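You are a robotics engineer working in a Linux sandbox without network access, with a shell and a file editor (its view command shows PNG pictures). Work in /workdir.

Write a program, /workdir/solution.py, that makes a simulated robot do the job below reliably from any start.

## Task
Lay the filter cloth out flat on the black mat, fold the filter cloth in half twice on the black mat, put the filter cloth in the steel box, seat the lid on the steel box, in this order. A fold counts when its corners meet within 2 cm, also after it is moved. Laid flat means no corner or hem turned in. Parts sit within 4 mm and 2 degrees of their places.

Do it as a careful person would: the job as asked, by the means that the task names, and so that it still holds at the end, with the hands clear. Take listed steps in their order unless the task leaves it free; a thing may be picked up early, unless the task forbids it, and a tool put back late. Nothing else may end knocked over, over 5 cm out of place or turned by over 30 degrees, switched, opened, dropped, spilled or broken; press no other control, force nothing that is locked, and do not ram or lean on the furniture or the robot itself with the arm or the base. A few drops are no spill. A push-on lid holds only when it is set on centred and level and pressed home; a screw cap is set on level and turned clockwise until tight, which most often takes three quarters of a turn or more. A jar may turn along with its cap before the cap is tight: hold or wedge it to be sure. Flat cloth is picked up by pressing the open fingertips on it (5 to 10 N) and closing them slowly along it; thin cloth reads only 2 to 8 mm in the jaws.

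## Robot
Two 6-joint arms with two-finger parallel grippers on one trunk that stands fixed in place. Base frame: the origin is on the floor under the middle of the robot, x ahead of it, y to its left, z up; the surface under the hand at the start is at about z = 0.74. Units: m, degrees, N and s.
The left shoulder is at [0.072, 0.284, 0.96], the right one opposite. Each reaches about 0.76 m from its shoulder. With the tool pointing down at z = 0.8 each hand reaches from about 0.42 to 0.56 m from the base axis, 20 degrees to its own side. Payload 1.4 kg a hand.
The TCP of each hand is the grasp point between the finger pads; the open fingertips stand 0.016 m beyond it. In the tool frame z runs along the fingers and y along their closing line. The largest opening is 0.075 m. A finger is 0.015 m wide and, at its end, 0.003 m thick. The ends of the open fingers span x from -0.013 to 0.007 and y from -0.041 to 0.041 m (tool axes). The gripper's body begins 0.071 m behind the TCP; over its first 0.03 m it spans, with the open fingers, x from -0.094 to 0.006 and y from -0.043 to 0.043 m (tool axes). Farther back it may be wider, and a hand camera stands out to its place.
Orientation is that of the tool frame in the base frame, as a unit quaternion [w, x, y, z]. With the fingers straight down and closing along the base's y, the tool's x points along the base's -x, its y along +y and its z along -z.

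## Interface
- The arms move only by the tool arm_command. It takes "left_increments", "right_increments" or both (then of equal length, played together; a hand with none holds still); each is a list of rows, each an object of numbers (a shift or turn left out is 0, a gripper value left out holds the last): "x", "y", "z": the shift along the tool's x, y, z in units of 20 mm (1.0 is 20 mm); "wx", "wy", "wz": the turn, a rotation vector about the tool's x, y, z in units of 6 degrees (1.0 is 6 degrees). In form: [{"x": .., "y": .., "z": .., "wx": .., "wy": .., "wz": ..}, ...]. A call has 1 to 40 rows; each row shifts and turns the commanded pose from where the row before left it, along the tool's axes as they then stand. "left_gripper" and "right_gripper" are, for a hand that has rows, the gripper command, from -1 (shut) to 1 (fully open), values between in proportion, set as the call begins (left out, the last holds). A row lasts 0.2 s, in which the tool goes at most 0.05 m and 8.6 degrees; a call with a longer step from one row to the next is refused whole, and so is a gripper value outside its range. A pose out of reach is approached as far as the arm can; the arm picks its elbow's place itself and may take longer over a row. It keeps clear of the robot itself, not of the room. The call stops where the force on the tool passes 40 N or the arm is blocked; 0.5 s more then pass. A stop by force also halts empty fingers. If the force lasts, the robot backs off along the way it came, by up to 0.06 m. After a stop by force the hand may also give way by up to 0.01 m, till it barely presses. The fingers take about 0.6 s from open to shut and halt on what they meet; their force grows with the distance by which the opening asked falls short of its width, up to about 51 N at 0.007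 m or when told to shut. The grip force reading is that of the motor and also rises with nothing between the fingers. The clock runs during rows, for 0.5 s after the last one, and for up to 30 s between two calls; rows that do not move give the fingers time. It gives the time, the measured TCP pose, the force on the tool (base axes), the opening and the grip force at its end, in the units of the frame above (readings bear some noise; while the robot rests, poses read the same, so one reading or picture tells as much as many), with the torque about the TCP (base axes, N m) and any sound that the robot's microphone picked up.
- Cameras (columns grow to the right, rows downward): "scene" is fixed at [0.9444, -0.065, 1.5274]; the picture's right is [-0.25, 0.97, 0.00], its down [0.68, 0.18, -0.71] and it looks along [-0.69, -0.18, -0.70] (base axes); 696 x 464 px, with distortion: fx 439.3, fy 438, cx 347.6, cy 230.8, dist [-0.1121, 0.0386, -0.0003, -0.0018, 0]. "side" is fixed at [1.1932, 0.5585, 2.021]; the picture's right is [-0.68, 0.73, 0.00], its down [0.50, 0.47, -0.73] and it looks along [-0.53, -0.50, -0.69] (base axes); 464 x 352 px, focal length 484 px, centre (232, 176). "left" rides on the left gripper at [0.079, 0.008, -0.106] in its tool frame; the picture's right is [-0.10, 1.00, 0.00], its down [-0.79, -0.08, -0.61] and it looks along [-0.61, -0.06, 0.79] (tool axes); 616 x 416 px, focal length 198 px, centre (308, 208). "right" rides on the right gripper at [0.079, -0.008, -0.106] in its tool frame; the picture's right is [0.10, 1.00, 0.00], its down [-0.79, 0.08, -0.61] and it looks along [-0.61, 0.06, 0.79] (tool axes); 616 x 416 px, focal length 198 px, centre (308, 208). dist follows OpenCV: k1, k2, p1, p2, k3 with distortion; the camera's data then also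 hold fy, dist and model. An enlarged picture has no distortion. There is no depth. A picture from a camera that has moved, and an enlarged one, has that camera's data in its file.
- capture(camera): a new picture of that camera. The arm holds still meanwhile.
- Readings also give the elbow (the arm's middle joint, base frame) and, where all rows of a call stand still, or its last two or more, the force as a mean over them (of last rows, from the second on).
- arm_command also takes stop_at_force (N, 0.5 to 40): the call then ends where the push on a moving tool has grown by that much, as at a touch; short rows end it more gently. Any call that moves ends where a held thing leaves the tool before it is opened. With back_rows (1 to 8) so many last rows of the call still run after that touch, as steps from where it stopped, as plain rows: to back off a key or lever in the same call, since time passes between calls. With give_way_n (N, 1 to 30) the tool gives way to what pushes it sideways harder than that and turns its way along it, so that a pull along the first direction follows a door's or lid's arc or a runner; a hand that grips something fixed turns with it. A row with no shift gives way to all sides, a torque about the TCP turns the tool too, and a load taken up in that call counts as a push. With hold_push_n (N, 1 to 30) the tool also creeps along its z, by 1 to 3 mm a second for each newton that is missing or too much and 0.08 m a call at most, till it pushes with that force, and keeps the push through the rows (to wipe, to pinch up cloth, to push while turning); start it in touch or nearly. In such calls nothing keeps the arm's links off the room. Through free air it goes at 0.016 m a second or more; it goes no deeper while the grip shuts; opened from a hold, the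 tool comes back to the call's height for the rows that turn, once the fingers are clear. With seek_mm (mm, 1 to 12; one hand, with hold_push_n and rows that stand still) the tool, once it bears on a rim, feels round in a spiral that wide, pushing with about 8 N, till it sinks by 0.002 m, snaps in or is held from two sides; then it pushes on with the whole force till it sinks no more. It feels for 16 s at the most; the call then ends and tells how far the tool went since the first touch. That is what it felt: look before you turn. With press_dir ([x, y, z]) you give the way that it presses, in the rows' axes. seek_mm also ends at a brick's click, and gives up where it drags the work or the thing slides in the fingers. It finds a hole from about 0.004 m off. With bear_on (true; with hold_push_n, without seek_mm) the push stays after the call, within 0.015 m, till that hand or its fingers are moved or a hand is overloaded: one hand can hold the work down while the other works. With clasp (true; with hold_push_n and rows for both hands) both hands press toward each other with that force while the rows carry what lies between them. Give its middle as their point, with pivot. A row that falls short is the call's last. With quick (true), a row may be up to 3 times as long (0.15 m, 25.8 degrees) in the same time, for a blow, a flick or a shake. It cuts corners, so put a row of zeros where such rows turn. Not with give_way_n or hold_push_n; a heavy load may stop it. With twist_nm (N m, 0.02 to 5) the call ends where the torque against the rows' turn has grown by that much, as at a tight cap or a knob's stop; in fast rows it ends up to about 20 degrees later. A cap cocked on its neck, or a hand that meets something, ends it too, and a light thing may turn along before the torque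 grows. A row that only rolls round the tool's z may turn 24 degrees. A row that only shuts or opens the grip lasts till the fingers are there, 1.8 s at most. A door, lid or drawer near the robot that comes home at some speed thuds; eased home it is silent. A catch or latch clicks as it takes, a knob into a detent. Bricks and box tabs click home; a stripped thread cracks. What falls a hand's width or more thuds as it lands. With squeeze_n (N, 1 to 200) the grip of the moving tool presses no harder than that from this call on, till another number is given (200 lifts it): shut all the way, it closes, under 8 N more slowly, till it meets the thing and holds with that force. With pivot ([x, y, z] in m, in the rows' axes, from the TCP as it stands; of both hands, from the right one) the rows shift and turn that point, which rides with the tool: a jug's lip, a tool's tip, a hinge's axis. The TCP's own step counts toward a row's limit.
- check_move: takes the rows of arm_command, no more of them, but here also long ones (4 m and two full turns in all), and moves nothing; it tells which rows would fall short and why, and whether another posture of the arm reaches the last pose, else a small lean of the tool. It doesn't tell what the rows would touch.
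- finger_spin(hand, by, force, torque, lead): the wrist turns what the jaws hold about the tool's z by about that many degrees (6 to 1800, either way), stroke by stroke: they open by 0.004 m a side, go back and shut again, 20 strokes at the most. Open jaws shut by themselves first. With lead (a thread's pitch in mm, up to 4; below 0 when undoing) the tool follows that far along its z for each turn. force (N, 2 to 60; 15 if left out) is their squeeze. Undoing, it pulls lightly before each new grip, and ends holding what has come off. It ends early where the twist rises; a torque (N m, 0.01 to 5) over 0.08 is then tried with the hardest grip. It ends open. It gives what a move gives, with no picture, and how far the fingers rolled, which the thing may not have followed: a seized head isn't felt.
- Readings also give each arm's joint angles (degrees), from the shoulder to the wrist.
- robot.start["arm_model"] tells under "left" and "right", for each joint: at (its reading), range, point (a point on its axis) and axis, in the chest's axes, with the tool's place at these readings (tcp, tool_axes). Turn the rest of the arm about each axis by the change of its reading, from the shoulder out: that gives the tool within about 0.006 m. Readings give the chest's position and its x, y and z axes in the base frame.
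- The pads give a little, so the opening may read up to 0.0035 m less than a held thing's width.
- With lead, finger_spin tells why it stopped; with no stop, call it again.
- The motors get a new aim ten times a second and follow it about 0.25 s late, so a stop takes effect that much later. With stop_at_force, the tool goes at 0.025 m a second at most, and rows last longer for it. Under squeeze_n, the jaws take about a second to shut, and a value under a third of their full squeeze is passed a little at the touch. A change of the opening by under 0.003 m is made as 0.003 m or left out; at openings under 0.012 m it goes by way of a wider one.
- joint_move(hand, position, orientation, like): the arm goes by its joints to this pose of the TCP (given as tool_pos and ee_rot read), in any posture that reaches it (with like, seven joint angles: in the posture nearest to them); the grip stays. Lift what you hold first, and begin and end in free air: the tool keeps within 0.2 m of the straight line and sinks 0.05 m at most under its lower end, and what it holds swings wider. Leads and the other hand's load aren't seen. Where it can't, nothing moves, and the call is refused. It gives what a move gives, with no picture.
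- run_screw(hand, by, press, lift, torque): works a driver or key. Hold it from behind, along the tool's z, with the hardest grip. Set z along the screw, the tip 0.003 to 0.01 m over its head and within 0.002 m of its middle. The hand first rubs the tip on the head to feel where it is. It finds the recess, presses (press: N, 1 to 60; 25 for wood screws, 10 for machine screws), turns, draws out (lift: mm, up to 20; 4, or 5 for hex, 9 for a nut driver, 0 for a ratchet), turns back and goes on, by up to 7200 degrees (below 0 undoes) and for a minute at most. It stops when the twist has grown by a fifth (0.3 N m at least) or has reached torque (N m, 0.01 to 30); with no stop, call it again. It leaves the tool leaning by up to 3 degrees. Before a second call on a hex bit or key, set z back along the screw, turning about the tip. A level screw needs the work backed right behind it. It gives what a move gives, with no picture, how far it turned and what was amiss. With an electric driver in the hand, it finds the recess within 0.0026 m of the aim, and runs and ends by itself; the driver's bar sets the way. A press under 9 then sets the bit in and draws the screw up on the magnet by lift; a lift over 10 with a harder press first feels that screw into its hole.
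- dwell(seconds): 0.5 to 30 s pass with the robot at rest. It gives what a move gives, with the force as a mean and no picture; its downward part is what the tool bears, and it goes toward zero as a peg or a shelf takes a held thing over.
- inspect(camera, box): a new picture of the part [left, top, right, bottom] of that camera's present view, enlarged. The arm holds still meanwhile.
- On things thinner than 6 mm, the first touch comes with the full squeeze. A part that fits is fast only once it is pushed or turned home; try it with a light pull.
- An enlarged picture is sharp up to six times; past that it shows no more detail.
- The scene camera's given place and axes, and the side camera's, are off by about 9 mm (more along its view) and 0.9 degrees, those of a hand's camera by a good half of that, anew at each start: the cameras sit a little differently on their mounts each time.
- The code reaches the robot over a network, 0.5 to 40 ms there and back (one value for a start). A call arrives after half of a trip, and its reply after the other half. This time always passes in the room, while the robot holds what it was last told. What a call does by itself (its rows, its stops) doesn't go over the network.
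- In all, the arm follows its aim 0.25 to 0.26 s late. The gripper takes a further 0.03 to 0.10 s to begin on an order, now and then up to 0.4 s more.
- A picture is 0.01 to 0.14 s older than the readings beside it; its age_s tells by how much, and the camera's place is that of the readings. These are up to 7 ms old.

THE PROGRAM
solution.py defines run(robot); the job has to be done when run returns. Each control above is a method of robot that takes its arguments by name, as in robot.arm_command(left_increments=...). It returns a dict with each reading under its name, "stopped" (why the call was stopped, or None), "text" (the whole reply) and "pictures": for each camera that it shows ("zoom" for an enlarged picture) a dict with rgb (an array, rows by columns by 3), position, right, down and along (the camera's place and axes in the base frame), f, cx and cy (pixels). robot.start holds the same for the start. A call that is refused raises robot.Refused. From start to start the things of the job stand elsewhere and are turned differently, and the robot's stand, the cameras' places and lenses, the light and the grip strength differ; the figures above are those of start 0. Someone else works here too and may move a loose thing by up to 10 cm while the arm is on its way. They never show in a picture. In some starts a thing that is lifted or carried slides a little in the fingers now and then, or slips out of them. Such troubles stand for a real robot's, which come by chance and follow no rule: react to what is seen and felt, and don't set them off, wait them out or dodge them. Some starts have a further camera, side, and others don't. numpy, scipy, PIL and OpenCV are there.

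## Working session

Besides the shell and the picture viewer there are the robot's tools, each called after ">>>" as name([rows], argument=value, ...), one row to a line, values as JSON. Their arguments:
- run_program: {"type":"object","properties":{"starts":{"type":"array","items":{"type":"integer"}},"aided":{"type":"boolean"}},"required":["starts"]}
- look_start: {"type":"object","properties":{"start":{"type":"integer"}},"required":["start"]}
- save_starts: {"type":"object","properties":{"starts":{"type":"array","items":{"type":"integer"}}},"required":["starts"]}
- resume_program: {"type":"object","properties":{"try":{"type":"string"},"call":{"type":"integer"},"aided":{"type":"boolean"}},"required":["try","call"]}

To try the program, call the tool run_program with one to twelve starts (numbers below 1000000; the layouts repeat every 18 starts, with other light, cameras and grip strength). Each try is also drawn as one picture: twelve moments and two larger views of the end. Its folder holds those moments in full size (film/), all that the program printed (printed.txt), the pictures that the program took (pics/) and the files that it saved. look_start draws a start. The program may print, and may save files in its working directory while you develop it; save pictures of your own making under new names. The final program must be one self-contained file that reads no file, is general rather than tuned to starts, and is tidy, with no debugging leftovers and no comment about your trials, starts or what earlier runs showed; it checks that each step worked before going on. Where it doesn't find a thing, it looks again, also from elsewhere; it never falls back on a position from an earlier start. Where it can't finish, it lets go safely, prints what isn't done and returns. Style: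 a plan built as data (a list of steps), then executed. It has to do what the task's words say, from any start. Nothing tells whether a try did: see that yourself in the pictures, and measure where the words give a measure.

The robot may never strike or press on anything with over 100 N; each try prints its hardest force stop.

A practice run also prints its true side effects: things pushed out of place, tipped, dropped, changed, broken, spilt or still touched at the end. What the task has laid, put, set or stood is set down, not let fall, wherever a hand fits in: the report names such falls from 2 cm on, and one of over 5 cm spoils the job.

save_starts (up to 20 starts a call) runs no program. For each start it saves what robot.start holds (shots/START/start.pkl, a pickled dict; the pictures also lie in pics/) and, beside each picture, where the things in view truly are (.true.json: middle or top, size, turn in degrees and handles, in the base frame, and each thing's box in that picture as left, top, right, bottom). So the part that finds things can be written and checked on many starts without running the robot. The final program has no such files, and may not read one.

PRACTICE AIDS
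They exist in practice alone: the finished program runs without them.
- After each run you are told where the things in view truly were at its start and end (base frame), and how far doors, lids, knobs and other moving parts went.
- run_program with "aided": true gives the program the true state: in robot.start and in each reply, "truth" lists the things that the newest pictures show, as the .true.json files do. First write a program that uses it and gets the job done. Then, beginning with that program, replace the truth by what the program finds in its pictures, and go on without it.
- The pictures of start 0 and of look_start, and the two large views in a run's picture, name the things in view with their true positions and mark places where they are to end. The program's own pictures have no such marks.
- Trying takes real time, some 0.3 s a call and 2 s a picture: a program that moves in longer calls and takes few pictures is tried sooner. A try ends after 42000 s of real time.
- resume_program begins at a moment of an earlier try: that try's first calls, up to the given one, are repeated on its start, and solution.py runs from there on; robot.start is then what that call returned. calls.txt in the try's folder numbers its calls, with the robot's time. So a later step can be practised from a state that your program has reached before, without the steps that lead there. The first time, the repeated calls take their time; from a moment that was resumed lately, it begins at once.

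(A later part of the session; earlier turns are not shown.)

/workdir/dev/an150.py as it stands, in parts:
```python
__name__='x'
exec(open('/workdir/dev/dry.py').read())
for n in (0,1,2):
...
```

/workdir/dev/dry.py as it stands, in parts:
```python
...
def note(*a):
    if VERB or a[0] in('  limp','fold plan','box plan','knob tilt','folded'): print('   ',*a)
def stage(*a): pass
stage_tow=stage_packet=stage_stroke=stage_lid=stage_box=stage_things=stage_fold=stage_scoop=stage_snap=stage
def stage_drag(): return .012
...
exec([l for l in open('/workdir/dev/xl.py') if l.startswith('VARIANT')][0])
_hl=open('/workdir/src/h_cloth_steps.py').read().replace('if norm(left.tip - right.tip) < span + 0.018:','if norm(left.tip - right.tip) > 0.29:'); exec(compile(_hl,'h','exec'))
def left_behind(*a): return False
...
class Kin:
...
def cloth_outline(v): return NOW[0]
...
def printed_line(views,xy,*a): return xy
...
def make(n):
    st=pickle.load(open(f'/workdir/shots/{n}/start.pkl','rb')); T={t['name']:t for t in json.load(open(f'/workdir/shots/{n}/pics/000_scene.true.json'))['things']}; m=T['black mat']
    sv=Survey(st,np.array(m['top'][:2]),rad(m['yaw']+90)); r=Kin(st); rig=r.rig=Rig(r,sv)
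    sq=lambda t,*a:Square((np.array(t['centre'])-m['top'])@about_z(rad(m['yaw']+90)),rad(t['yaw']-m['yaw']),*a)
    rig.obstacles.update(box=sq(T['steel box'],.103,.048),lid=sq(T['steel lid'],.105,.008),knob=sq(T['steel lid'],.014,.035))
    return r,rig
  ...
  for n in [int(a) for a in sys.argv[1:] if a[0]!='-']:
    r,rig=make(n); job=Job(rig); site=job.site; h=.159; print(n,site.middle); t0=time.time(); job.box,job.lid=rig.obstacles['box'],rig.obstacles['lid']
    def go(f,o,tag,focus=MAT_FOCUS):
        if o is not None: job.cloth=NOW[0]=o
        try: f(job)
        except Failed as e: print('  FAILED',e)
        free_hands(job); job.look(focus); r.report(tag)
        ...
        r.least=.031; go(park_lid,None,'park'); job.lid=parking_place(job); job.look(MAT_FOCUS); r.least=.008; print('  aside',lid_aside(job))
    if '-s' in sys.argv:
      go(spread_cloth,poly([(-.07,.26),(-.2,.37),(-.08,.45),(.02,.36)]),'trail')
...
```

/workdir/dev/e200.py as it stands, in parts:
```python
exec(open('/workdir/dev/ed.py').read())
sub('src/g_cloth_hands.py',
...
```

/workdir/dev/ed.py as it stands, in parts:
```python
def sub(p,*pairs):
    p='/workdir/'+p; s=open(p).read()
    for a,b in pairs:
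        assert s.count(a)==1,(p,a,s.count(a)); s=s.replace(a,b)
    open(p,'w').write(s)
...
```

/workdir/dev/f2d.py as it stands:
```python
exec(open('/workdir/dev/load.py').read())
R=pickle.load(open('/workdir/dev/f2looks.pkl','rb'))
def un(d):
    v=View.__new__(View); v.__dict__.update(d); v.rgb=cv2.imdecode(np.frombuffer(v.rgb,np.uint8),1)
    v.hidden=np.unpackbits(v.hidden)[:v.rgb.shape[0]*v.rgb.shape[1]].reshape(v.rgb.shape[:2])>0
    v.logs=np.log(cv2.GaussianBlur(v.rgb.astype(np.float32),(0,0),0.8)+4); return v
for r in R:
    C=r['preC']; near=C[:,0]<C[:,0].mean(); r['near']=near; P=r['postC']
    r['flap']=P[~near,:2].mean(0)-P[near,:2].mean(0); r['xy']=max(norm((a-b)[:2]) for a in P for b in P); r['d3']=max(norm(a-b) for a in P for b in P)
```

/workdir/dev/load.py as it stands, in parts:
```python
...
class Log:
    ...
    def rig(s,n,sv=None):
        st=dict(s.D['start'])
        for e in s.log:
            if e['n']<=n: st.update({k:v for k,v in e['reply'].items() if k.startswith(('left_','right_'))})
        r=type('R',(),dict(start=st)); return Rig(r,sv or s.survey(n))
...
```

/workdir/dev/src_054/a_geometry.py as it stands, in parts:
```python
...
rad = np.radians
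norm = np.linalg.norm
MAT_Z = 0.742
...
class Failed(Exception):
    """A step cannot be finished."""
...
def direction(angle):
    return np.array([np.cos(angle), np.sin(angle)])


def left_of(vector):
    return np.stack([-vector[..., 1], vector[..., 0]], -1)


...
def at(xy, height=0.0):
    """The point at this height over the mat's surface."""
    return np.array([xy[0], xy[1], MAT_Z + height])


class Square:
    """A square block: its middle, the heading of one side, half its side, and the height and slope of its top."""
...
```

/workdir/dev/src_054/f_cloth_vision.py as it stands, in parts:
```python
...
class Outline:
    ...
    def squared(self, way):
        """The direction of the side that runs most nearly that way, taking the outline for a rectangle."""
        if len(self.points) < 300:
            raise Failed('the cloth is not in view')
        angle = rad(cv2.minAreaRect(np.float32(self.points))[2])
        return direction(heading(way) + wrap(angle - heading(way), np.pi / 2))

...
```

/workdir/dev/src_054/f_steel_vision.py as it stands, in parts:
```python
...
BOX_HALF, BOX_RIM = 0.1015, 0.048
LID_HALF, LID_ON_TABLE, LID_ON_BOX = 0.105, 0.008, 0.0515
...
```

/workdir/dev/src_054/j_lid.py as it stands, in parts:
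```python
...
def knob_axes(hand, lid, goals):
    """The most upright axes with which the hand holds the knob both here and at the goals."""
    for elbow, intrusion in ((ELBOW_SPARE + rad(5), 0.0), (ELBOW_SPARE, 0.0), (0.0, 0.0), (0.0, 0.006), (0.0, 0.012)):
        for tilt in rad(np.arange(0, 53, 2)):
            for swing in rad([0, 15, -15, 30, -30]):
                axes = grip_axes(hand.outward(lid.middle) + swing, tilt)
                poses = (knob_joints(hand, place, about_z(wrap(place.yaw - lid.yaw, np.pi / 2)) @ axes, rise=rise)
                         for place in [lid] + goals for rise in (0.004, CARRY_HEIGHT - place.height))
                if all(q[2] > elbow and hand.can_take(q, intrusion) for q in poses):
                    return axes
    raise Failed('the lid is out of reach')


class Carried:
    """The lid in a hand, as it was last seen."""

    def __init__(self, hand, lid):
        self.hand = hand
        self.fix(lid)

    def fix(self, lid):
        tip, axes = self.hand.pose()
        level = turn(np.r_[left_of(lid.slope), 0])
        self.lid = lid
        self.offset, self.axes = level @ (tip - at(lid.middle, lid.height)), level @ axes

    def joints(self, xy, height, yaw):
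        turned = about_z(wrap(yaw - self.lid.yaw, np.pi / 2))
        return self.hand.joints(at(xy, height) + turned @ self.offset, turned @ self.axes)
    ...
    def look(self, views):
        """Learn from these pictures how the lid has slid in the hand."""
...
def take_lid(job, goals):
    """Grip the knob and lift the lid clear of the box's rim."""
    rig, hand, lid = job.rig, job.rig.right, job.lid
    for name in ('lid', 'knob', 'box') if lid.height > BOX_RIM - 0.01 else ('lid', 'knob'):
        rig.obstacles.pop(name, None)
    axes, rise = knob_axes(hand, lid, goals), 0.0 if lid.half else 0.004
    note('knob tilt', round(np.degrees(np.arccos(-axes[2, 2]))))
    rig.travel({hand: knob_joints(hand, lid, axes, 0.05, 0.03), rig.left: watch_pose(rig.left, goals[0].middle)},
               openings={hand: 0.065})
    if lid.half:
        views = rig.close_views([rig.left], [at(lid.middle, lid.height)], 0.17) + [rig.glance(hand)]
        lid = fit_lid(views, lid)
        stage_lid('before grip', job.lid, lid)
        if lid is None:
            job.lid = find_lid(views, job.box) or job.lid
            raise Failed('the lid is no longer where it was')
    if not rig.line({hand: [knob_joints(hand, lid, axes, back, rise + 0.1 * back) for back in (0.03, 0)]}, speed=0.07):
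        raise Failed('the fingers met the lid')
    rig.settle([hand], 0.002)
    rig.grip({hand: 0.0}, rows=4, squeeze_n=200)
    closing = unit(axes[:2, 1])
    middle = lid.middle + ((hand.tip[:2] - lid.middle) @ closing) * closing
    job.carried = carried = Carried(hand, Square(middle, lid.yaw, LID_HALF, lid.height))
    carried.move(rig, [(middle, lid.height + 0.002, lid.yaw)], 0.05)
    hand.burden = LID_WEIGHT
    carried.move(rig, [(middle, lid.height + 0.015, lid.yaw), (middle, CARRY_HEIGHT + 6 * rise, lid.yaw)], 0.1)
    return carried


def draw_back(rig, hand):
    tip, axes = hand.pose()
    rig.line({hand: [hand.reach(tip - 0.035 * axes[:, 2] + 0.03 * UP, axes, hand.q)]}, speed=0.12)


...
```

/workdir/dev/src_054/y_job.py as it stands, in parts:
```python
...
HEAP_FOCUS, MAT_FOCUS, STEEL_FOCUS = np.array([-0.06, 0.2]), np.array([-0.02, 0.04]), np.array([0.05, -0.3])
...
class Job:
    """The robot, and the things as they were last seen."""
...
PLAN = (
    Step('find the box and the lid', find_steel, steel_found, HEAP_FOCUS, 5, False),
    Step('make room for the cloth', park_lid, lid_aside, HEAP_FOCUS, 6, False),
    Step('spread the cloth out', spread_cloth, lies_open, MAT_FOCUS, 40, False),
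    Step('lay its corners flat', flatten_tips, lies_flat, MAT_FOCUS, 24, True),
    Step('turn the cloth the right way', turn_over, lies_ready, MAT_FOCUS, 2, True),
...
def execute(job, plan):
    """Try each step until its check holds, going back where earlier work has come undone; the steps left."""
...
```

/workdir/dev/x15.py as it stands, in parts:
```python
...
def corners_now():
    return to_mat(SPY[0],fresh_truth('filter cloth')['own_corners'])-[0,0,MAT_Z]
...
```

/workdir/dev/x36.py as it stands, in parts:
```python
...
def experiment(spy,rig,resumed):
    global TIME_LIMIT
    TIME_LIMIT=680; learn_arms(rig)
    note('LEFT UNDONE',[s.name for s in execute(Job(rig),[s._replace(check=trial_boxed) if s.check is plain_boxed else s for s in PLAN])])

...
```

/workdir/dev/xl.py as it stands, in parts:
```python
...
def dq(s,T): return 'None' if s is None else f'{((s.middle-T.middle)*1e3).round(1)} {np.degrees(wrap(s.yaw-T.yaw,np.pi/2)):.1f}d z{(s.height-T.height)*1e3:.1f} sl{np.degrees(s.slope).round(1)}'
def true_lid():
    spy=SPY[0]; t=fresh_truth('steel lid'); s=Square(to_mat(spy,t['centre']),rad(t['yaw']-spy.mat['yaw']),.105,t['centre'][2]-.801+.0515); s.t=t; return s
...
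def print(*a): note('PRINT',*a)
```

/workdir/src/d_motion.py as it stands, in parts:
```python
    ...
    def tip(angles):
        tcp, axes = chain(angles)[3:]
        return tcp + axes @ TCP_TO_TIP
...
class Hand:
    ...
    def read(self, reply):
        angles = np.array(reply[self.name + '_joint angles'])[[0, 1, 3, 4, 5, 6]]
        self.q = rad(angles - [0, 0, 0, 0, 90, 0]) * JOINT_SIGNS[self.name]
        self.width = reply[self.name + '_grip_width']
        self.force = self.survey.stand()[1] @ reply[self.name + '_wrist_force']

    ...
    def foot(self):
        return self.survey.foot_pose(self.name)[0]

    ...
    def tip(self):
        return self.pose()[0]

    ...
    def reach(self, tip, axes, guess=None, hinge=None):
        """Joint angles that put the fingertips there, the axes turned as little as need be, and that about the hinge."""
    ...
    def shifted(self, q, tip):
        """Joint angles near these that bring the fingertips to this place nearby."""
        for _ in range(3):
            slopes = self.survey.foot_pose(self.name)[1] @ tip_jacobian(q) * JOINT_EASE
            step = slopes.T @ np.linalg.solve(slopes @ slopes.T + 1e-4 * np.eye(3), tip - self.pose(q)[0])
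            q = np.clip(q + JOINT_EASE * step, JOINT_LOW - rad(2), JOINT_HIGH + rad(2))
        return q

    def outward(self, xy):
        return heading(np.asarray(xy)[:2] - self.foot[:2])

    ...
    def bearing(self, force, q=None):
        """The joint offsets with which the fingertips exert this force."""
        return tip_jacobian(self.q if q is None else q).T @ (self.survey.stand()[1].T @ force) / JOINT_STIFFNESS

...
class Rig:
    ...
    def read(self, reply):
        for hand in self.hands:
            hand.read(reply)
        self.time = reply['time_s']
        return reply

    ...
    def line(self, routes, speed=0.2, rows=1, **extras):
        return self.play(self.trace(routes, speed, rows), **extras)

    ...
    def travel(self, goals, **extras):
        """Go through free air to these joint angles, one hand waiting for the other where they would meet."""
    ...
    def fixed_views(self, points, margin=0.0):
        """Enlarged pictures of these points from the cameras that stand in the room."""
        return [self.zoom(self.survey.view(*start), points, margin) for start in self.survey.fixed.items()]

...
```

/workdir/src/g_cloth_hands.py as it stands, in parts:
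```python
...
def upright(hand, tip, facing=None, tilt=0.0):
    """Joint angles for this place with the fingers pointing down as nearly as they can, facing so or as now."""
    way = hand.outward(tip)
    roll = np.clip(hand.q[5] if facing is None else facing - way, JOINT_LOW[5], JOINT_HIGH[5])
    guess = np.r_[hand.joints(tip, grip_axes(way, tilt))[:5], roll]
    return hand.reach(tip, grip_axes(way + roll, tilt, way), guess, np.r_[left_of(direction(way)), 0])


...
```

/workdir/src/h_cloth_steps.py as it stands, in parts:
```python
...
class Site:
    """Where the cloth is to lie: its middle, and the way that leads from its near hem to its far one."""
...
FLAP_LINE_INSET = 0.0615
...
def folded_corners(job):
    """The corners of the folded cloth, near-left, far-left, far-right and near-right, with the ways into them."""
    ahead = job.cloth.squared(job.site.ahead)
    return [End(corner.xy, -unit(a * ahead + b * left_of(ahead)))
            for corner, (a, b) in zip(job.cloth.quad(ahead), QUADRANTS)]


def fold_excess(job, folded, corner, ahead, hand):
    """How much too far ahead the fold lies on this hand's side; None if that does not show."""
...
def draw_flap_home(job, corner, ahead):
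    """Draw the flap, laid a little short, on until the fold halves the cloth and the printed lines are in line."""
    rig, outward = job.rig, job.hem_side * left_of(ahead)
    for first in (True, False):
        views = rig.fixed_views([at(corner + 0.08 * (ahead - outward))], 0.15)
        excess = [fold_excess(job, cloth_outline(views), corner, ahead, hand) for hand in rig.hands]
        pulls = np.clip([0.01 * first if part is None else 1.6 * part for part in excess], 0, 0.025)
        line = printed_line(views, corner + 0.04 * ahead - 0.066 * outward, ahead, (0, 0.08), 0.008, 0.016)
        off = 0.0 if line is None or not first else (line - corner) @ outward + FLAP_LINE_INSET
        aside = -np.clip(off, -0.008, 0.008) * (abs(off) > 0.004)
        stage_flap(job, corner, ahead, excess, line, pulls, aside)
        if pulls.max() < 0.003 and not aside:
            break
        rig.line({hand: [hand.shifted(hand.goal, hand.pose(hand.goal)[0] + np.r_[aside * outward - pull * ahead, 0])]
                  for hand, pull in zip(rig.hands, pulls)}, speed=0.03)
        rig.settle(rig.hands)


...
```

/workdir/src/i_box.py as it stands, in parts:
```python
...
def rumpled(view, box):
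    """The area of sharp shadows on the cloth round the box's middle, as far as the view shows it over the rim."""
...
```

```bash
cd /workdir && cat > /tmp/e2.py <<'EOF'
exec(open('/workdir/dev/ed.py').read())
sub('src/j_lid.py',
('''    """The most upright axes with which the hand holds the knob both here and at the goals."""
''','''    """The most upright axes with which the hand holds the knob both here and at the goals; or None."""
'''),
("""                    return axes
    raise Failed('the lid is out of reach')
""","""                    return axes
    return None


def draw_nearer(rig, lid):
    \"\"\"Press the fingertips on the lid, this side of its knob, and slide it toward the shoulder.\"\"\"
    hand = rig.right
    way = hand.outward(lid.middle)

    def pose(back, height):
        return upright(hand, at(lid.middle - back * direction(way), lid.height + height), way, rad(34))

    rig.travel({hand: pose(0.1, 0.07)}, openings={hand: 0.02})
    rig.line({hand: [pose(0.08, 0.02)]}, speed=0.1)
    for back, speed, pull in ((0.08, 0.02, 0), (0.14, 0.04, 5)):
        rig.line({hand: [pose(back, 0.002)]}, speed, loads={hand: hand.bearing(-np.r_[pull * direction(way), 8])})
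        stage_drawn(hand, lid)
    draw_back(rig, hand)
"""),
("""    note('knob tilt', round(np.degrees(np.arccos(-axes[2, 2]))))
""","""    if axes is None:
        if lid.height < BOX_RIM and norm(lid.middle - hand.foot[:2]) > 0.62:
            draw_nearer(rig, lid)
        raise Failed('the lid is out of reach')
    note('knob tilt', round(np.degrees(np.arccos(-axes[2, 2]))))
"""))
EOF
python3 /tmp/e2.py
cat > dev/x37.py <<'EOF'
def stage_flap(job,corner,ahead,excess=None,line=None,pulls=None,aside=None):
    F=np.array([ahead,job.hem_side*left_of(ahead)]).T; C=corners_now(); P=np.c_[(C[:,:2]-corner)@F,C[:,2]]
    tips=[np.r_[(h.tip[:2]-corner)@F,h.tip[2]-MAT_Z] for h in job.rig.hands[::job.hem_side]]
    if excess is None: job.rig.fixed_views([at(corner+.08*(ahead-job.hem_side*left_of(ahead)))],.15); return note('  snap end FLAP',P,'tips',*tips)
    note('  FLAP',P,'tips',*tips,'excess',np.array([.099 if e is None else e for e in excess[::job.hem_side]]),'line',None if line is None else np.array([(line-corner)@F[:,1]]),'pulls',pulls[::job.hem_side],np.array([aside]))
def stage_drawn(hand,lid):
    T=true_lid(); note('   DRAWN tip',hand.tip-[0,0,MAT_Z],'F',hand.force.round().tolist(),'lid',dq(T,lid),'q',np.degrees(hand.q).round().tolist())
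EOF
python3 - <<'EOF'
s=open('/workdir/dev/x36.py').read()
s=s.replace("""    note('LEFT UNDONE',[s.name for s in execute(Job(rig),[""","""    job=Job(rig); execute(job,PLAN[:1]); far=norm(job.lid.middle-rig.right.foot[:2]); note('lid r',float(far))
    if far>.645:
        for k in('lid','knob'): rig.obstacles.pop(k)
        draw_nearer(rig,job.lid); job.look(HEAP_FOCUS)
    note('LEFT UNDONE',[s.name for s in execute(job,[""")
open('/workdir/dev/x37.py','a').write(s)
s=open('/workdir/dev/dry.py').read()
s=s.replace("stage_tow=stage_packet=","stage_flap=stage_drawn=stage_tow=stage_packet=").replace("    r,rig=make(n); job=Job(rig);","    r,rig=make(n)\n    try: job=Job(rig)\n    except Failed as e: print(n,e); continue\n    pass;")
s=s.replace("    if '-s' in sys.argv:","""    print('  lid r',norm(job.lid.middle-rig.right.foot[:2]).round(3))
    if '-d' in sys.argv:
      L=job.lid; far=Square(rig.right.foot[:2]+.71*direction(rig.right.outward(L.middle)),0,LID_HALF,.008); rig.obstacles.pop('lid'); rig.obstacles.pop('knob')
      def stage_drawn(h,l): print('   ',(h.tip-at(l.middle))@np.r_[direction(h.outward(l.middle)),0],h.tip[2]-MAT_Z,np.degrees(h.goal).round(),np.degrees(np.arccos(-h.pose()[1][2,2])).round())
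      go(lambda job:draw_nearer(rig,far),None,'draw'); continue
    if '-s' in sys.argv:""")
open('/workdir/dev/dry.py','w').write(s)
EOF
for g in "0 1 2" "3 4 5" "6 7 8" "9 10 11" "12 13 14" "15 16 17"; do python3 dev/dry.py $g -d > /tmp/d_$(echo $g|tr -d ' ').txt 2>&1 & done; wait; cat /tmp/d_012.txt /tmp/d_345.txt /tmp/d_678.txt /tmp/d_91011.txt /tmp/d_121314.txt /tmp/d_151617.txt | cut -c1-220
```

```text
0 the right hand cannot get at its side of the mat
1 [0.034 0.03 ]
  start t=3 {}
  lid r 0.605
    -0.12691347191428992 -0.045186979724357035 [-8. 73. 41. 32.  0.  0.] 23.0
    -0.24951102748098353 -0.08108496186394998 [-8. 56. 76. 14.  0.  0.] 11.0
  draw t=19 {}
2 [-0.046  0.03 ]
  start t=3 {}
  lid r 0.631
    -0.1377826462407496 -0.055432680741241525 [-10.  79.  28.  42.  -0. -14.] 19.0
    -0.24440390242476426 -0.08018914762708851 [-9. 56. 76. 14.  0.  0.] 12.0
  draw t=27 {'crowdr': (-7, 'draw_nearer/<lambda> 34 [-10.  74.  39.  36.   0.  -2.]'), 'box': (6, 'draw_nearer/<lambda> [21, 18] [-10.  74.  39.  36.   0.  -2.]')}
3 [-0.046  0.03 ]
  start t=3 {}
    knob tilt 44
  park t=29 {'crowdr': (-9, 'draw_back/leave_knob 34 [-12.  77.  38.  26.  12.  18.]'), 'box': (4, 'draw_back/leave_knob [21, 18] [-12.  77.  38.  26.  12.  18.]')}
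  aside True
  lid r 0.654
    -0.13779034443053717 -0.055435369908217735 [-11.  79.  28.  42.  -0. -14.] 19.0
    -0.24441968767786745 -0.08019006745722168 [-10.  56.  76.  14.   0.  -0.] 12.0
  draw t=53 {'crowdr': (-7, 'draw_nearer/<lambda> 34 [-10.  74.  39.  36.  -0.  -2.]'), 'box': (6, 'draw_nearer/<lambda> [21, 18] [-10.  74.  39.  36.  -0.  -2.]')}
4 [-0.046  0.03 ]
  start t=3 {}
  lid r 0.647
    -0.1378040285908779 -0.055452740062564954 [ -4.  79.  28.  41.   0. -10.] 19.0
    -0.24444449195322554 -0.08019888585864055 [-4. 56. 76. 14. -0. -0.] 12.0
  draw t=22 {'crowdr': (-7, 'draw_nearer/<lambda> 34 [-4. 74. 39. 36.  0. -2.]'), 'box': (6, 'draw_nearer/<lambda> [21, 18] [-4. 74. 39. 36.  0. -2.]')}
5 [-0.016  0.02 ]
  start t=4 {}
  lid r 0.589
    -0.12688204578294743 -0.045191213139701536 [-5. 73. 41. 32. -0. -0.] 23.0
    -0.2493900148543288 -0.07655572732582316 [-5. 59. 67. 24. -0. -0.] 6.0
  draw t=20 {'box': (-2, 'travel/_look [21, 21] [-2. 50. 76. 49. -0. -0.]')}
6 [0.034 0.012]
  start t=3 {}
    knob tilt 24
  park t=25 {}
  aside True
  lid r 0.55
    -0.1268826393792355 -0.04519151253764897 [-1. 73. 41. 32.  0. -0.] 23.0
    -0.2494348095015437 -0.08107906382748631 [-1. 56. 76. 14.  0.  0.] 11.0
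  draw t=41 {}
7 [0.034 0.012]
  start t=3 {}
  lid r 0.563
    -0.12691437526339394 -0.045187435516891195 [ 1. 73. 41. 32.  0.  0.] 23.0
    -0.24951082562653026 -0.08108491631858838 [ 1. 56. 76. 14.  0. -0.] 11.0
  draw t=18 {}
8 [-0.016  0.012]
  start t=3 {}
  lid r 0.62
    -0.1268993177790499 -0.04518988166137905 [ 5. 73. 41. 32. -0. -0.] 23.0
    -0.24943095341363408 -0.07660253929159178 [ 5. 59. 67. 24.  0.  0.] 6.0
  draw t=19 {'box': (-7, 'travel/_look [21, 21] [ 7. 49. 78. 48. -0.  0.]')}
9 [-0.046  0.025]
  start t=3 {}
  lid r 0.676
    -0.13781592911353738 -0.055452731747059114 [ 8. 79. 28. 41.  1. 12.] 19.0
    -0.24446882306464843 -0.0802014509525596 [ 8. 56. 76. 14.  0.  0.] 12.0
  draw t=24 {'crowdr': (-7, 'draw_nearer/<lambda> 34 [ 8. 74. 40. 36.  0.  2.]'), 'box': (6, 'draw_nearer/<lambda> [21, 18] [ 8. 74. 40. 36.  0.  2.]')}
10 [0.034 0.012]
  start t=3 {}
  lid r 0.581
    -0.1269058785888861 -0.04518816997269237 [ 5. 73. 41. 32.  0.  0.] 23.0
    -0.24949194885205483 -0.08108348314755298 [ 5. 56. 76. 14. -0. -0.] 11.0
  draw t=18 {}
11 [0.034 0.02 ]
  start t=3 {}
    knob tilt 16
  park t=24 {}
  aside True
  lid r 0.524
    -0.1269142742010803 -0.04518738452554938 [-7. 73. 41. 32. -0.  0.] 23.0
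    -0.24951084820845698 -0.08108492141379886 [-7. 56. 76. 14.  0.  0.] 11.0
  draw t=41 {}
12 [-0.016  0.02 ]
  start t=3 {}
  lid r 0.609
    -0.12690613754293859 -0.04518830061865475 [-5. 73. 41. 32. -0. -0.] 23.0
    -0.24944736649480634 -0.07656514265664716 [-5. 59. 67. 24. -0. -0.] 6.0
  draw t=19 {'box': (-2, 'travel/_look [21, 21] [-3. 50. 76. 49. -0. -0.]')}
13 [-0.016  0.02 ]
  start t=3 {}
  lid r 0.583
    -0.12690722711828073 -0.045188850317162466 [-0. 73. 41. 32. -0.  0.] 23.0
    -0.24945547994932457 -0.07667887027801124 [-0. 59. 67. 24. -0. -0.] 6.0
  draw t=19 {'box': (-5, 'travel/_look [21, 21] [ 2. 49. 78. 48. -0.  0.]')}
14 [0.034 0.03 ]
  start t=3 {}
  lid r 0.556
    -0.12688961673363117 -0.04519000983306598 [-10.  73.  41.  32.  -0.   0.] 23.0
    -0.249454028815456 -0.08108057678338731 [-10.  56.  76.  14.  -0.  -0.] 11.0
  draw t=19 {}
15 [-0.016  0.03 ]
  start t=3 {}
  lid r 0.591
    -0.12691375535423932 -0.04518712273734504 [-9. 73. 41. 32. -0.  0.] 23.0
    -0.24945113854014642 -0.07637085017801382 [-9. 60. 66. 25. -0. -0.] 6.0
  draw t=20 {'box': (-4, 'travel/_look [21, 21] [-6. 54. 69. 56. -1. -0.]')}
16 [-0.046  0.03 ]
  start t=3 {}
  lid r 0.629
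    -0.13781519459647854 -0.05544827866197766 [ -6.  79.  28.  41.   0. -11.] 19.0
    -0.24447603195502865 -0.08020048195888052 [-6. 56. 76. 14. -0. -0.] 12.0
  draw t=21 {'crowdr': (-7, 'draw_nearer/<lambda> 34 [-6. 74. 39. 36.  0. -2.]'), 'box': (6, 'draw_nearer/<lambda> [21, 18] [-6. 74. 39. 36.  0. -2.]')}
17 [-0.016  0.012]
  start t=3 {}
  lid r 0.584
    -0.12690733410110985 -0.04518890429004663 [ 5. 73. 41. 32.  0.  0.] 23.0
    -0.24944832235571307 -0.07658139552658327 [ 5. 59. 67. 24.  0.  0.] 6.0
  draw t=19 {'box': (-7, 'travel/_look [21, 21] [ 7. 49. 77. 49. -0.  0.]')}
```

```bash
cd /workdir && cat > /tmp/e3.py <<'EOF'
exec(open('/workdir/dev/ed.py').read())
sub('src/j_lid.py',
("""    way = hand.outward(lid.middle)

    def pose(back""","""    way, length = hand.outward(lid.middle), max(norm(lid.middle - hand.foot[:2]) - 0.66, 0.03)

    def pose(back"""),
("(0.14, 0.04, 5)","(0.08 + length, 0.04, 5)"))
sub('dev/x37.py',("if far>.645:","if far>.6 and job.lid.middle[0]>.185:"))
EOF
python3 /tmp/e3.py
cat > /tmp/l.py <<'EOF'
import sys; sys.argv=['x']
exec(open('/workdir/dev/dry.py').read().split("if __name__")[0])
for n in range(1,18):
    r,rig=make(n); L=rig.obstacles['lid']; B=rig.obstacles['box']; print(n,L.middle.round(3),round(np.degrees(L.yaw)),norm(L.middle-rig.right.foot[:2]).round(3),B.middle.round(3),round(np.degrees(B.yaw)))
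EOF
python3 /tmp/l.py
for g in "1 2 3" "4 5 6" "7 8 9" "10 11 12" "13 14 15" "16 17"; do python3 dev/dry.py $g -s -l > /tmp/d_$(echo $g|tr -d ' ').txt 2>&1 & done; wait; cat /tmp/d_123.txt /tmp/d_456.txt /tmp/d_789.txt /tmp/d_101112.txt /tmp/d_131415.txt /tmp/d_1617.txt | cut -c1-200 | grep -v "limp\|knob tilt\|start t\|seated\|lid r\|cpu\|check t\|relid"
```

```text
1 [ 0.229 -0.318] 4 0.605 [-0.1   -0.317] 0
2 [ 0.153 -0.333] -16 0.631 [-0.1   -0.317] 0
3 [ 0.175 -0.282] -28 0.647 [-0.1   -0.317] 0
4 [ 0.176 -0.273] 3 0.647 [-0.1   -0.317] 0
5 [ 0.167 -0.328] -9 0.589 [-0.1   -0.317] 0
6 [ 0.188 -0.261] -14 0.562 [-0.1   -0.317] 0
7 [ 0.193 -0.32 ] -13 0.563 [-0.1   -0.317] 0
8 [ 0.198 -0.281] -42 0.62 [-0.1   -0.317] 0
9 [ 0.2   -0.241] 22 0.676 [-0.1   -0.317] 0
10 [ 0.209 -0.284] 14 0.581 [-0.1   -0.317] 0
11 [ 0.151 -0.234] 12 0.523 [-0.1   -0.317] 0
12 [ 0.187 -0.335] -13 0.609 [-0.1   -0.317] 0
13 [ 0.163 -0.282] -8 0.583 [-0.1   -0.317] 0
14 [ 0.178 -0.325] -4 0.556 [-0.1   -0.317] 0
15 [ 0.164 -0.32 ] -5 0.591 [-0.1   -0.317] 0
16 [ 0.156 -0.293] -13 0.629 [-0.1   -0.317] 0
17 [ 0.162 -0.284] 14 0.584 [-0.1   -0.317] 0
1 [0.034 0.03 ]
  trail t=38 {}
  anywhere t=67 {}
  tri t=102 {}
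  sq t=136 {'crowdr': (-12, 'lead/hang_and_lay 34 [ -5.  32. 112.  44.  58. 110.]'), 'box': (1, 'lead/hang_and_lay [21, 18] [ -5.  32. 112.  44.  58. 110.]')}
  fold1 t=208 {}
    fold plan 2.56888888888906 [-0.108  0.137] [-0.102  0.013]
  fold2 t=240 {}
  box t=273 {'box': (10, 'box_cloth/go [0, 20] [ -33.   17.  138.   27.  -21. -106.]')}
  lid t=307 {}
2 [-0.046  0.03 ]
  trail t=38 {}
  anywhere t=67 {}
  tri t=107 {}
  sq t=143 {'crowdl': (-8, 'lead/hang_and_lay 26 [ -4.  39. 113.   9. -71. -65.]'), 'crowdr': (-7, 'lead/hang_and_lay 34 [-11.  44. 117. -11.  74.  -9.]'), 'box': (6, 'lead/hang_and_lay [21, 18] [-11.
  fold1 t=215 {}
    fold plan 3.2088888888890486 [-0.188  0.137] [-0.182  0.013]
  fold2 t=248 {}
  box t=280 {'box': (8, 'let_go/box_cloth [0, 20] [ -22.   32.  114.   41.  -25. -109.]')}
  lid t=315 {}
3 [-0.046  0.03 ]
  park t=29 {'crowdr': (-9, 'draw_back/leave_knob 34 [-12.  77.  38.  26.  12.  18.]'), 'box': (4, 'draw_back/leave_knob [21, 18] [-12.  77.  38.  26.  12.  18.]')}
  aside True
  trail t=64 {}
  anywhere t=93 {}
  tri t=134 {}
  sq t=170 {'crowdl': (-8, 'lead/hang_and_lay 26 [ -3.  39. 113.   8. -72. -65.]'), 'crowdr': (-6, 'lead/hang_and_lay 34 [-10.  42. 118.  -9.  72.  -6.]'), 'box': (7, 'lead/hang_and_lay [21, 18] [-10.
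  fold1 t=242 {}
    fold plan 3.208888888889059 [-0.188  0.137] [-0.182  0.013]
  fold2 t=274 {}
  box t=307 {'box': (8, 'let_go/box_cloth [0, 20] [ -22.   32.  114.   41.  -25. -109.]')}
  lid t=342 {'box': (11, 'take_lid/seat_lid [21, 18] [ -7.  68.  53.  15. -13. -13.]')}
4 [-0.046  0.03 ]
  trail t=38 {}
  anywhere t=67 {}
  tri t=107 {}
  sq t=143 {'crowdl': (-6, 'lead/hang_and_lay 26 [ -3.  39. 113.   8. -73. -65.]'), 'crowdr': (-6, 'lead/hang_and_lay 34 [-11.  42. 117. -10.  73.  -8.]'), 'box': (7, 'lead/hang_and_lay [21, 18] [-11.
  fold1 t=215 {}
    fold plan 3.208888888889035 [-0.188  0.137] [-0.182  0.013]
  fold2 t=247 {}
  box t=280 {'box': (8, 'let_go/box_cloth [0, 20] [ -22.   32.  114.   41.  -25. -109.]')}
  lid t=315 {'box': (12, 'take_lid/seat_lid [21, 18] [ -1.  62.  61.  15. -12. -13.]')}
5 [-0.016  0.02 ]
  trail t=38 {}
  anywhere t=67 {}
  tri t=104 {'crowdl': (-4, 'lead/hang_and_lay 26 [  6.  45. 127.  -3. -73. -12.]')}
  sq t=138 {}
  fold1 t=209 {}
    fold plan 2.5688888888890578 [-0.158  0.088] [-0.152 -0.037]
  fold2 t=241 {}
  box t=274 {'box': (10, 'box_cloth/go [0, 20] [ -19.   20.  133.   31.  -21. -111.]')}
  lid t=306 {}
6 [0.034 0.012]
  park t=25 {}
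  aside True
  trail t=61 {}
  anywhere t=91 {}
  tri t=127 {}
  sq t=162 {'crowdr': (-10, 'lead/hang_and_lay 34 [  4.  31. 115.   7.  70.  55.]'), 'box': (3, 'lead/hang_and_lay [21, 18] [  4.  31. 115.   7.  70.  55.]')}
  fold1 t=229 {}
    fold plan 2.7422222222223454 [-0.102  0.074] [-0.108 -0.051]
  fold2 t=261 {'box': (10, 'draw_flap_home/fold_again [21, 18] [ 38.  30. 153. -44.  32.  96.]')}
  box t=298 {'box': (10, 'let_go/box_cloth [0, 20] [  -9.    8.  146.   33.  -22. -111.]')}
  lid t=330 {}
7 [0.034 0.012]
  trail t=38 {}
  anywhere t=68 {}
  tri t=104 {}
  sq t=139 {'crowdr': (-10, 'lead/hang_and_lay 34 [  4.  31. 115.   7.  70.  55.]'), 'box': (3, 'lead/hang_and_lay [21, 18] [  4.  31. 115.   7.  70.  55.]')}
  fold1 t=206 {}
    fold plan 2.742222222222354 [-0.102  0.074] [-0.108 -0.051]
  fold2 t=238 {'box': (10, 'draw_flap_home/fold_again [21, 18] [ 38.  30. 153. -44.  32.  96.]')}
  box t=276 {'box': (10, 'let_go/box_cloth [0, 20] [  -9.    8.  146.   33.  -22. -111.]')}
  lid t=308 {}
8 [-0.016  0.012]
  trail t=38 {}
  anywhere t=68 {}
  tri t=106 {}
  sq t=142 {'box': (12, 'sweep/take [15, 18] [17. 67. 53. 39. 17. 23.]')}
  fold1 t=209 {}
    fold plan 2.742222222222349 [-0.152  0.074] [-0.158 -0.051]
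  fold2 t=241 {'box': (10, 'draw_flap_home/fold_again [21, 18] [ 38.  30. 153. -44.  32.  96.]')}
  box t=278 {'box': (8, 'let_go/box_cloth [0, 20] [  -7.   18.  135.   36.  -22. -111.]')}
  lid t=311 {}
9 [-0.046  0.025]
  trail t=38 {}
  anywhere t=67 {}
  tri t=107 {}
  sq t=143 {'crowdr': (-9, 'lead/hang_and_lay 32 [  2.  56. 116. -61.  76. -50.]'), 'box': (4, 'lead/hang_and_lay [21, 16] [  2.  56. 116. -61.  76. -50.]')}
  fold1 t=211 {'arms': (25, 'grip/let_go [ 54.  71.  40.  66.  -5. -54.]')}
    fold plan 3.778263793800557 [-0.182  0.074] [-0.188 -0.051]
  fold2 t=245 {'crowdr': (-4, 'draw_flap_home/fold_again 34 [ 33.  31. 148. -37.  37. 101.]'), 'box': (9, 'draw_flap_home/fold_again [21, 18] [ 33.  31. 148. -37.  37. 101.]')}
  box t=282 {'box': (6, 'let_go/box_cloth [0, 20] [  -5.   27.  122.   40.  -24. -106.]')}
  lid t=317 {'box': (11, 'take_lid/seat_lid [21, 18] [ 8. 63. 62.  5.  0.  0.]')}
10 [0.034 0.012]
  trail t=38 {}
  anywhere t=68 {}
  tri t=104 {}
  sq t=139 {'crowdr': (-9, 'lead/hang_and_lay 34 [  4.  31. 116.   6.  69.  54.]'), 'box': (4, 'lead/hang_and_lay [21, 18] [  4.  31. 116.   6.  69.  54.]')}
  fold1 t=207 {}
    fold plan 2.7422222222223587 [-0.102  0.074] [-0.108 -0.051]
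  fold2 t=239 {'box': (10, 'draw_flap_home/fold_again [21, 18] [ 38.  30. 153. -44.  32.  96.]')}
  box t=276 {'box': (10, 'let_go/box_cloth [0, 20] [  -9.    8.  146.   33.  -22. -111.]')}
  lid t=309 {}
11 [0.034 0.02 ]
  park t=24 {}
  aside True
  trail t=60 {}
  anywhere t=90 {}
  tri t=125 {}
  sq t=159 {'box': (11, 'lead/hang_and_lay [21, 18] [  1.  28. 119.  23.  60.  82.]')}
  fold1 t=230 {}
    fold plan 2.568888888889034 [-0.108  0.088] [-0.102 -0.037]
  fold2 t=262 {}
  box t=294 {'box': (10, 'let_go/box_cloth [0, 20] [ -20.   13.  142.   33.  -25. -111.]')}
  lid t=325 {}
12 [-0.016  0.02 ]
  trail t=37 {}
  anywhere t=66 {}
  tri t=104 {'crowdl': (-4, 'lead/hang_and_lay 26 [  6.  45. 129.  -5. -73. -12.]')}
  sq t=138 {}
  fold1 t=209 {}
    fold plan 2.5688888888890298 [-0.158  0.088] [-0.152 -0.037]
  fold2 t=241 {}
  box t=273 {'box': (10, 'box_cloth/go [0, 20] [ -19.   20.  133.   31.  -21. -111.]')}
  lid t=307 {}
13 [-0.016  0.02 ]
  trail t=37 {}
  anywhere t=66 {}
  tri t=104 {'crowdl': (-4, 'lead/hang_and_lay 26 [  6.  45. 129.  -5. -73. -12.]')}
  sq t=138 {}
  fold1 t=209 {}
    fold plan 2.5688888888890498 [-0.158  0.088] [-0.152 -0.037]
  fold2 t=241 {}
  box t=274 {'box': (10, 'box_cloth/go [0, 20] [ -19.   20.  133.   31.  -21. -111.]')}
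  lid t=306 {}
14 [0.034 0.03 ]
  trail t=38 {}
  anywhere t=67 {}
  tri t=102 {}
  sq t=136 {'crowdr': (-12, 'lead/hang_and_lay 34 [ -5.  32. 113.  44.  58. 110.]'), 'box': (1, 'lead/hang_and_lay [21, 18] [ -5.  32. 113.  44.  58. 110.]')}
  fold1 t=204 {}
    fold plan 2.568888888889087 [-0.108  0.137] [-0.102  0.013]
  fold2 t=236 {}
  box t=269 {'box': (10, 'box_cloth/go [0, 20] [ -33.   17.  138.   27.  -21. -106.]')}
  lid t=300 {}
15 [-0.016  0.03 ]
  trail t=38 {}
  anywhere t=67 {}
  tri t=104 {'crowdl': (-6, 'lead/hang_and_lay 26 [ -0.  48. 135. -35. -73.  14.]')}
  sq t=137 {}
  fold1 t=208 {}
    fold plan 2.5688888888890276 [-0.158  0.137] [-0.152  0.013]
  fold2 t=240 {}
  box t=273 {'box': (10, 'box_cloth/go [0, 20] [ -28.   24.  127.   33.  -22. -110.]')}
  lid t=306 {}
16 [-0.046  0.03 ]
  trail t=38 {}
  anywhere t=67 {}
  tri t=107 {}
  sq t=143 {'crowdl': (-5, 'lead/hang_and_lay 26 [ -3.  39. 113.   8. -73. -66.]'), 'box': (11, 'lead/hang_and_lay [21, 17] [ -0.  22. 143.  -6.  45.  53.]')}
  fold1 t=215 {}
    fold plan 3.2088888888890166 [-0.188  0.137] [-0.182  0.013]
  fold2 t=247 {}
  box t=280 {'box': (8, 'let_go/box_cloth [0, 20] [ -22.   32.  114.   41.  -25. -109.]')}
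  lid t=314 {}
17 [-0.016  0.012]
  trail t=38 {}
  anywhere t=68 {}
  tri t=106 {}
  sq t=142 {'box': (12, 'lead/hang_and_lay [21, 18] [  5.  29. 120.  11.  68.  90.]')}
  fold1 t=209 {}
    fold plan 2.7422222222224386 [-0.152  0.074] [-0.158 -0.051]
  fold2 t=241 {'box': (10, 'draw_flap_home/fold_again [21, 18] [ 38.  30. 153. -44.  32.  96.]')}
  box t=278 {'box': (8, 'let_go/box_cloth [0, 20] [  -7.   18.  135.   36.  -22. -111.]')}
  lid t=311 {}
```

```bash
cd /workdir && cat > /tmp/e4.py <<'EOF'
exec(open('/workdir/dev/ed.py').read())
sub('src/h_cloth_steps.py',
("""        rig.line({hand: [hand.shifted(hand.goal, hand.pose(hand.goal)[0] + np.r_[aside * outward - pull * ahead, 0])]
                  for hand, pull in zip(rig.hands, pulls)}, speed=0.03)
""","""        poses = [hand.pose(hand.goal) for hand in rig.hands]
        rig.line({hand: [hand.reach(tip + np.r_[aside * outward - pull * ahead, 0], axes, hand.goal)]
                  for hand, (tip, axes), pull in zip(rig.hands, poses, pulls)}, speed=0.03)
"""))
sub('dev/x37.py',("TIME_LIMIT=680","TIME_LIMIT=620"))
EOF
python3 /tmp/e4.py
cat > /tmp/t.py <<'EOF'
exec(open('/workdir/dev/f2d.py').read())
import types
E=pickle.load(open('/workdir/dev/f2end.pkl','rb'))
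for r,e in list(zip(R,E))[-24:]:
    pre=cloth_outline([un(d) for d in r['pre']]); vs=[un(d) for d in e['views']]
    job=types.SimpleNamespace(cloth=pre,hem_side=r['hem'],site=Site((0,0),0)); a=pre.squared(np.array([1.,0])); c=folded_corners(job)[0 if r['hem']>0 else 3].xy; out=r['hem']*left_of(a)
    ex=[fold_excess(job,cloth_outline(vs),c,a,types.SimpleNamespace(name=n)) for n in('left','right')]
    line=printed_line(vs,c+.04*a-.066*out,a,(0,.08),.008,.016)
    print(r['run'],[v.camera for v in vs],r['hem'],'flap',(np.array([r['flap']@a,r['flap']@out])*1e3).round(),'excess',[None if x is None else round(x*1e3) for x in ex],'off',None if line is None else round(((line-c)@out+FLAP_LINE_INSET)*1e3))
EOF
python3 /tmp/t.py 2>&1 | tail -30
cat > /tmp/t2.py <<'EOF'
exec(open('/workdir/dev/an160.py').read().split("def creases")[0])
for r in R:
    vs=[un(d) for d in r['views']]; box=Square(*r['box'],BOX_HALF,BOX_RIM); C=r['C']; xy=max(norm((a-b)[:2]) for a in C for b in C)
    print(r['run'],round(xy*1e3),[(v.camera,round(rumpled(v,box)*1e6)) for v in vs])
EOF
python3 /tmp/t2.py 2>&1 | tail -50; python3 dev/dry.py 7 9 | grep -a "fold2\|FAIL"
```

```text
050_start196 ['scene', 'side'] 1 flap [ 5. -3.] excess [2, 4] off -3
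050_start196 ['scene', 'side'] 1 flap [-4. 12.] excess [5, 3] off -2
053_start199 ['scene', 'side'] 1 flap [ 6. -5.] excess [0, 1] off -11
053_start200 ['scene', 'side'] 1 flap [-6. -1.] excess [-7, -6] off -6
053_start201 ['scene', 'side'] 1 flap [-3. -6.] excess [-2, -1] off -1
053_start202 ['scene', 'side'] -1 flap [4. 0.] excess [4, 4] off -4
053_start203 ['scene', 'side'] -1 flap [-7.  4.] excess [-3, -1] off -3
053_start205 ['scene', 'side'] -1 flap [-3. -4.] excess [0, 0] off -2
053_start206 ['scene', 'side'] -1 flap [0. 7.] excess [-3, 2] off -2
053_start207 ['scene', 'side'] -1 flap [-2.  3.] excess [1, 1] off -4
053_start208 ['scene', 'side'] -1 flap [-7.  5.] excess [-6, -8] off 3
053_start209 ['scene', 'side'] 1 flap [-9. -1.] excess [-3, -3] off -5
053_start210 ['scene', 'side'] -1 flap [10.  8.] excess [1, 0] off -4
054_start211 ['scene'] -1 flap [-3. -7.] excess [-4, -3] off -5
054_start212 ['scene', 'side'] 1 flap [-1. -7.] excess [-2, -2] off -2
054_start213 ['scene'] 1 flap [-5. -0.] excess [-2, -5] off -9
054_start215 ['scene'] -1 flap [-22. -10.] excess [-6, -11] off -12
054_start217 ['scene', 'side'] 1 flap [ 7. -0.] excess [1, -3] off -5
054_start218 ['scene', 'side'] 1 flap [-1.  4.] excess [-6, -6] off 1
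054_start219 ['scene', 'side'] 1 flap [ -9. -15.] excess [-6, -4] off -14
054_start220 ['scene', 'side'] 1 flap [ 2. -1.] excess [0, -2] off -5
054_start221 ['scene', 'side'] 1 flap [ -8. -11.] excess [-7, -7] off -13
054_start222 ['scene', 'side'] -1 flap [-18.  16.] excess [9, 14] off -5
054_start222 ['scene', 'side'] -1 flap [-50.  29.] excess [19, None] off -8
040_start156 97 [('left', 463), ('right', 665), ('scene', 1634), ('side', 2113)]
050_start182 17 [('left', 0), ('right', 0), ('scene', 10), ('side', 64)]
050_start183 26 [('left', 0), ('right', 119), ('scene', 165), ('side', 383)]
050_start184 49 [('left', 0), ('right', 0), ('scene', 46), ('side', 0)]
050_start185 51 [('left', 0), ('right', 0), ('scene', 47), ('side', 0)]
050_start186 94 [('left', 0), ('right', 17), ('scene', 39), ('side', 0)]
050_start188 87 [('left', 0), ('right', 0), ('scene', 54), ('side', 21)]
050_start189 28 [('left', 0), ('right', 0), ('scene', 24), ('side', 42)]
050_start189 91 [('left', 0), ('right', 0), ('scene', 13), ('side', 35)]
050_start191 73 [('left', 0), ('right', 42), ('scene', 306), ('side', 489)]
050_start192 107 [('left', 0), ('right', 0), ('scene', 8), ('side', 0)]
050_start195 81 [('left', 0), ('right', 2), ('scene', 22), ('side', 10)]
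050_start196 76 [('left', 0), ('right', 0), ('scene', 12), ('side', 0)]
050_start196 27 [('left', 0), ('right', 73), ('scene', 922), ('side', 334)]
053_start199 21 [('left', 0), ('right', 0), ('scene', 43), ('side', 0)]
053_start200 17 [('left', 0), ('right', 0), ('scene', 299), ('side', 0)]
053_start201 11 [('left', 0), ('right', 0), ('scene', 0), ('side', 4)]
053_start202 27 [('left', 0), ('right', 0), ('scene', 95), ('side', 0)]
053_start203 12 [('left', 0), ('right', 22), ('scene', 32), ('side', 0)]
053_start205 12 [('left', 0), ('right', 58), ('scene', 10), ('side', 23)]
053_start206 14 [('left', 0), ('right', 0), ('scene', 24), ('side', 18)]
053_start207 24 [('left', 0), ('right', 0), ('scene', 139), ('side', 72)]
053_start209 15 [('left', 0), ('right', 1), ('scene', 22), ('side', 0)]
053_start210 23 [('left', 0), ('right', 20), ('scene', 16), ('side', 46)]
054_start211 93 [('left', 334), ('right', 972), ('scene', 1206)]
054_start212 17 [('left', 0), ('right', 24), ('scene', 0), ('side', 0)]
054_start213 12 [('left', 0), ('right', 0), ('scene', 82)]
054_start215 27 [('left', 0), ('right', 0), ('scene', 62)]
054_start217 16 [('left', 0), ('right', 1), ('scene', 25), ('side', 0)]
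054_start218 9 [('left', 0), ('right', 0), ('scene', 1), ('side', 44)]
054_start219 27 [('left', 0), ('right', 0), ('scene', 15), ('side', 19)]
054_start220 18 [('left', 0), ('right', 0), ('scene', 39), ('side', 36)]
054_start221 15 [('left', 0), ('right', 0), ('scene', 10), ('side', 0)]
  fold2 t=102 {'box': (11, 'draw_flap_home/fold_again [21, 18] [ 38.  30. 153. -44.  31.  96.]')}
  fold2 t=105 {'box': (10, 'draw_flap_home/fold_again [21, 18] [ 34.  31. 148. -37.  36. 101.]')}
```

```bash
cd /workdir && cp -r src dev/src_055 && python3 dev/build.py dev/x37.py && wc -l solution.py && python3 -m pyflakes solution.py 2>/dev/null | grep -i undefined | head
```

```text
2770 solution.py
```

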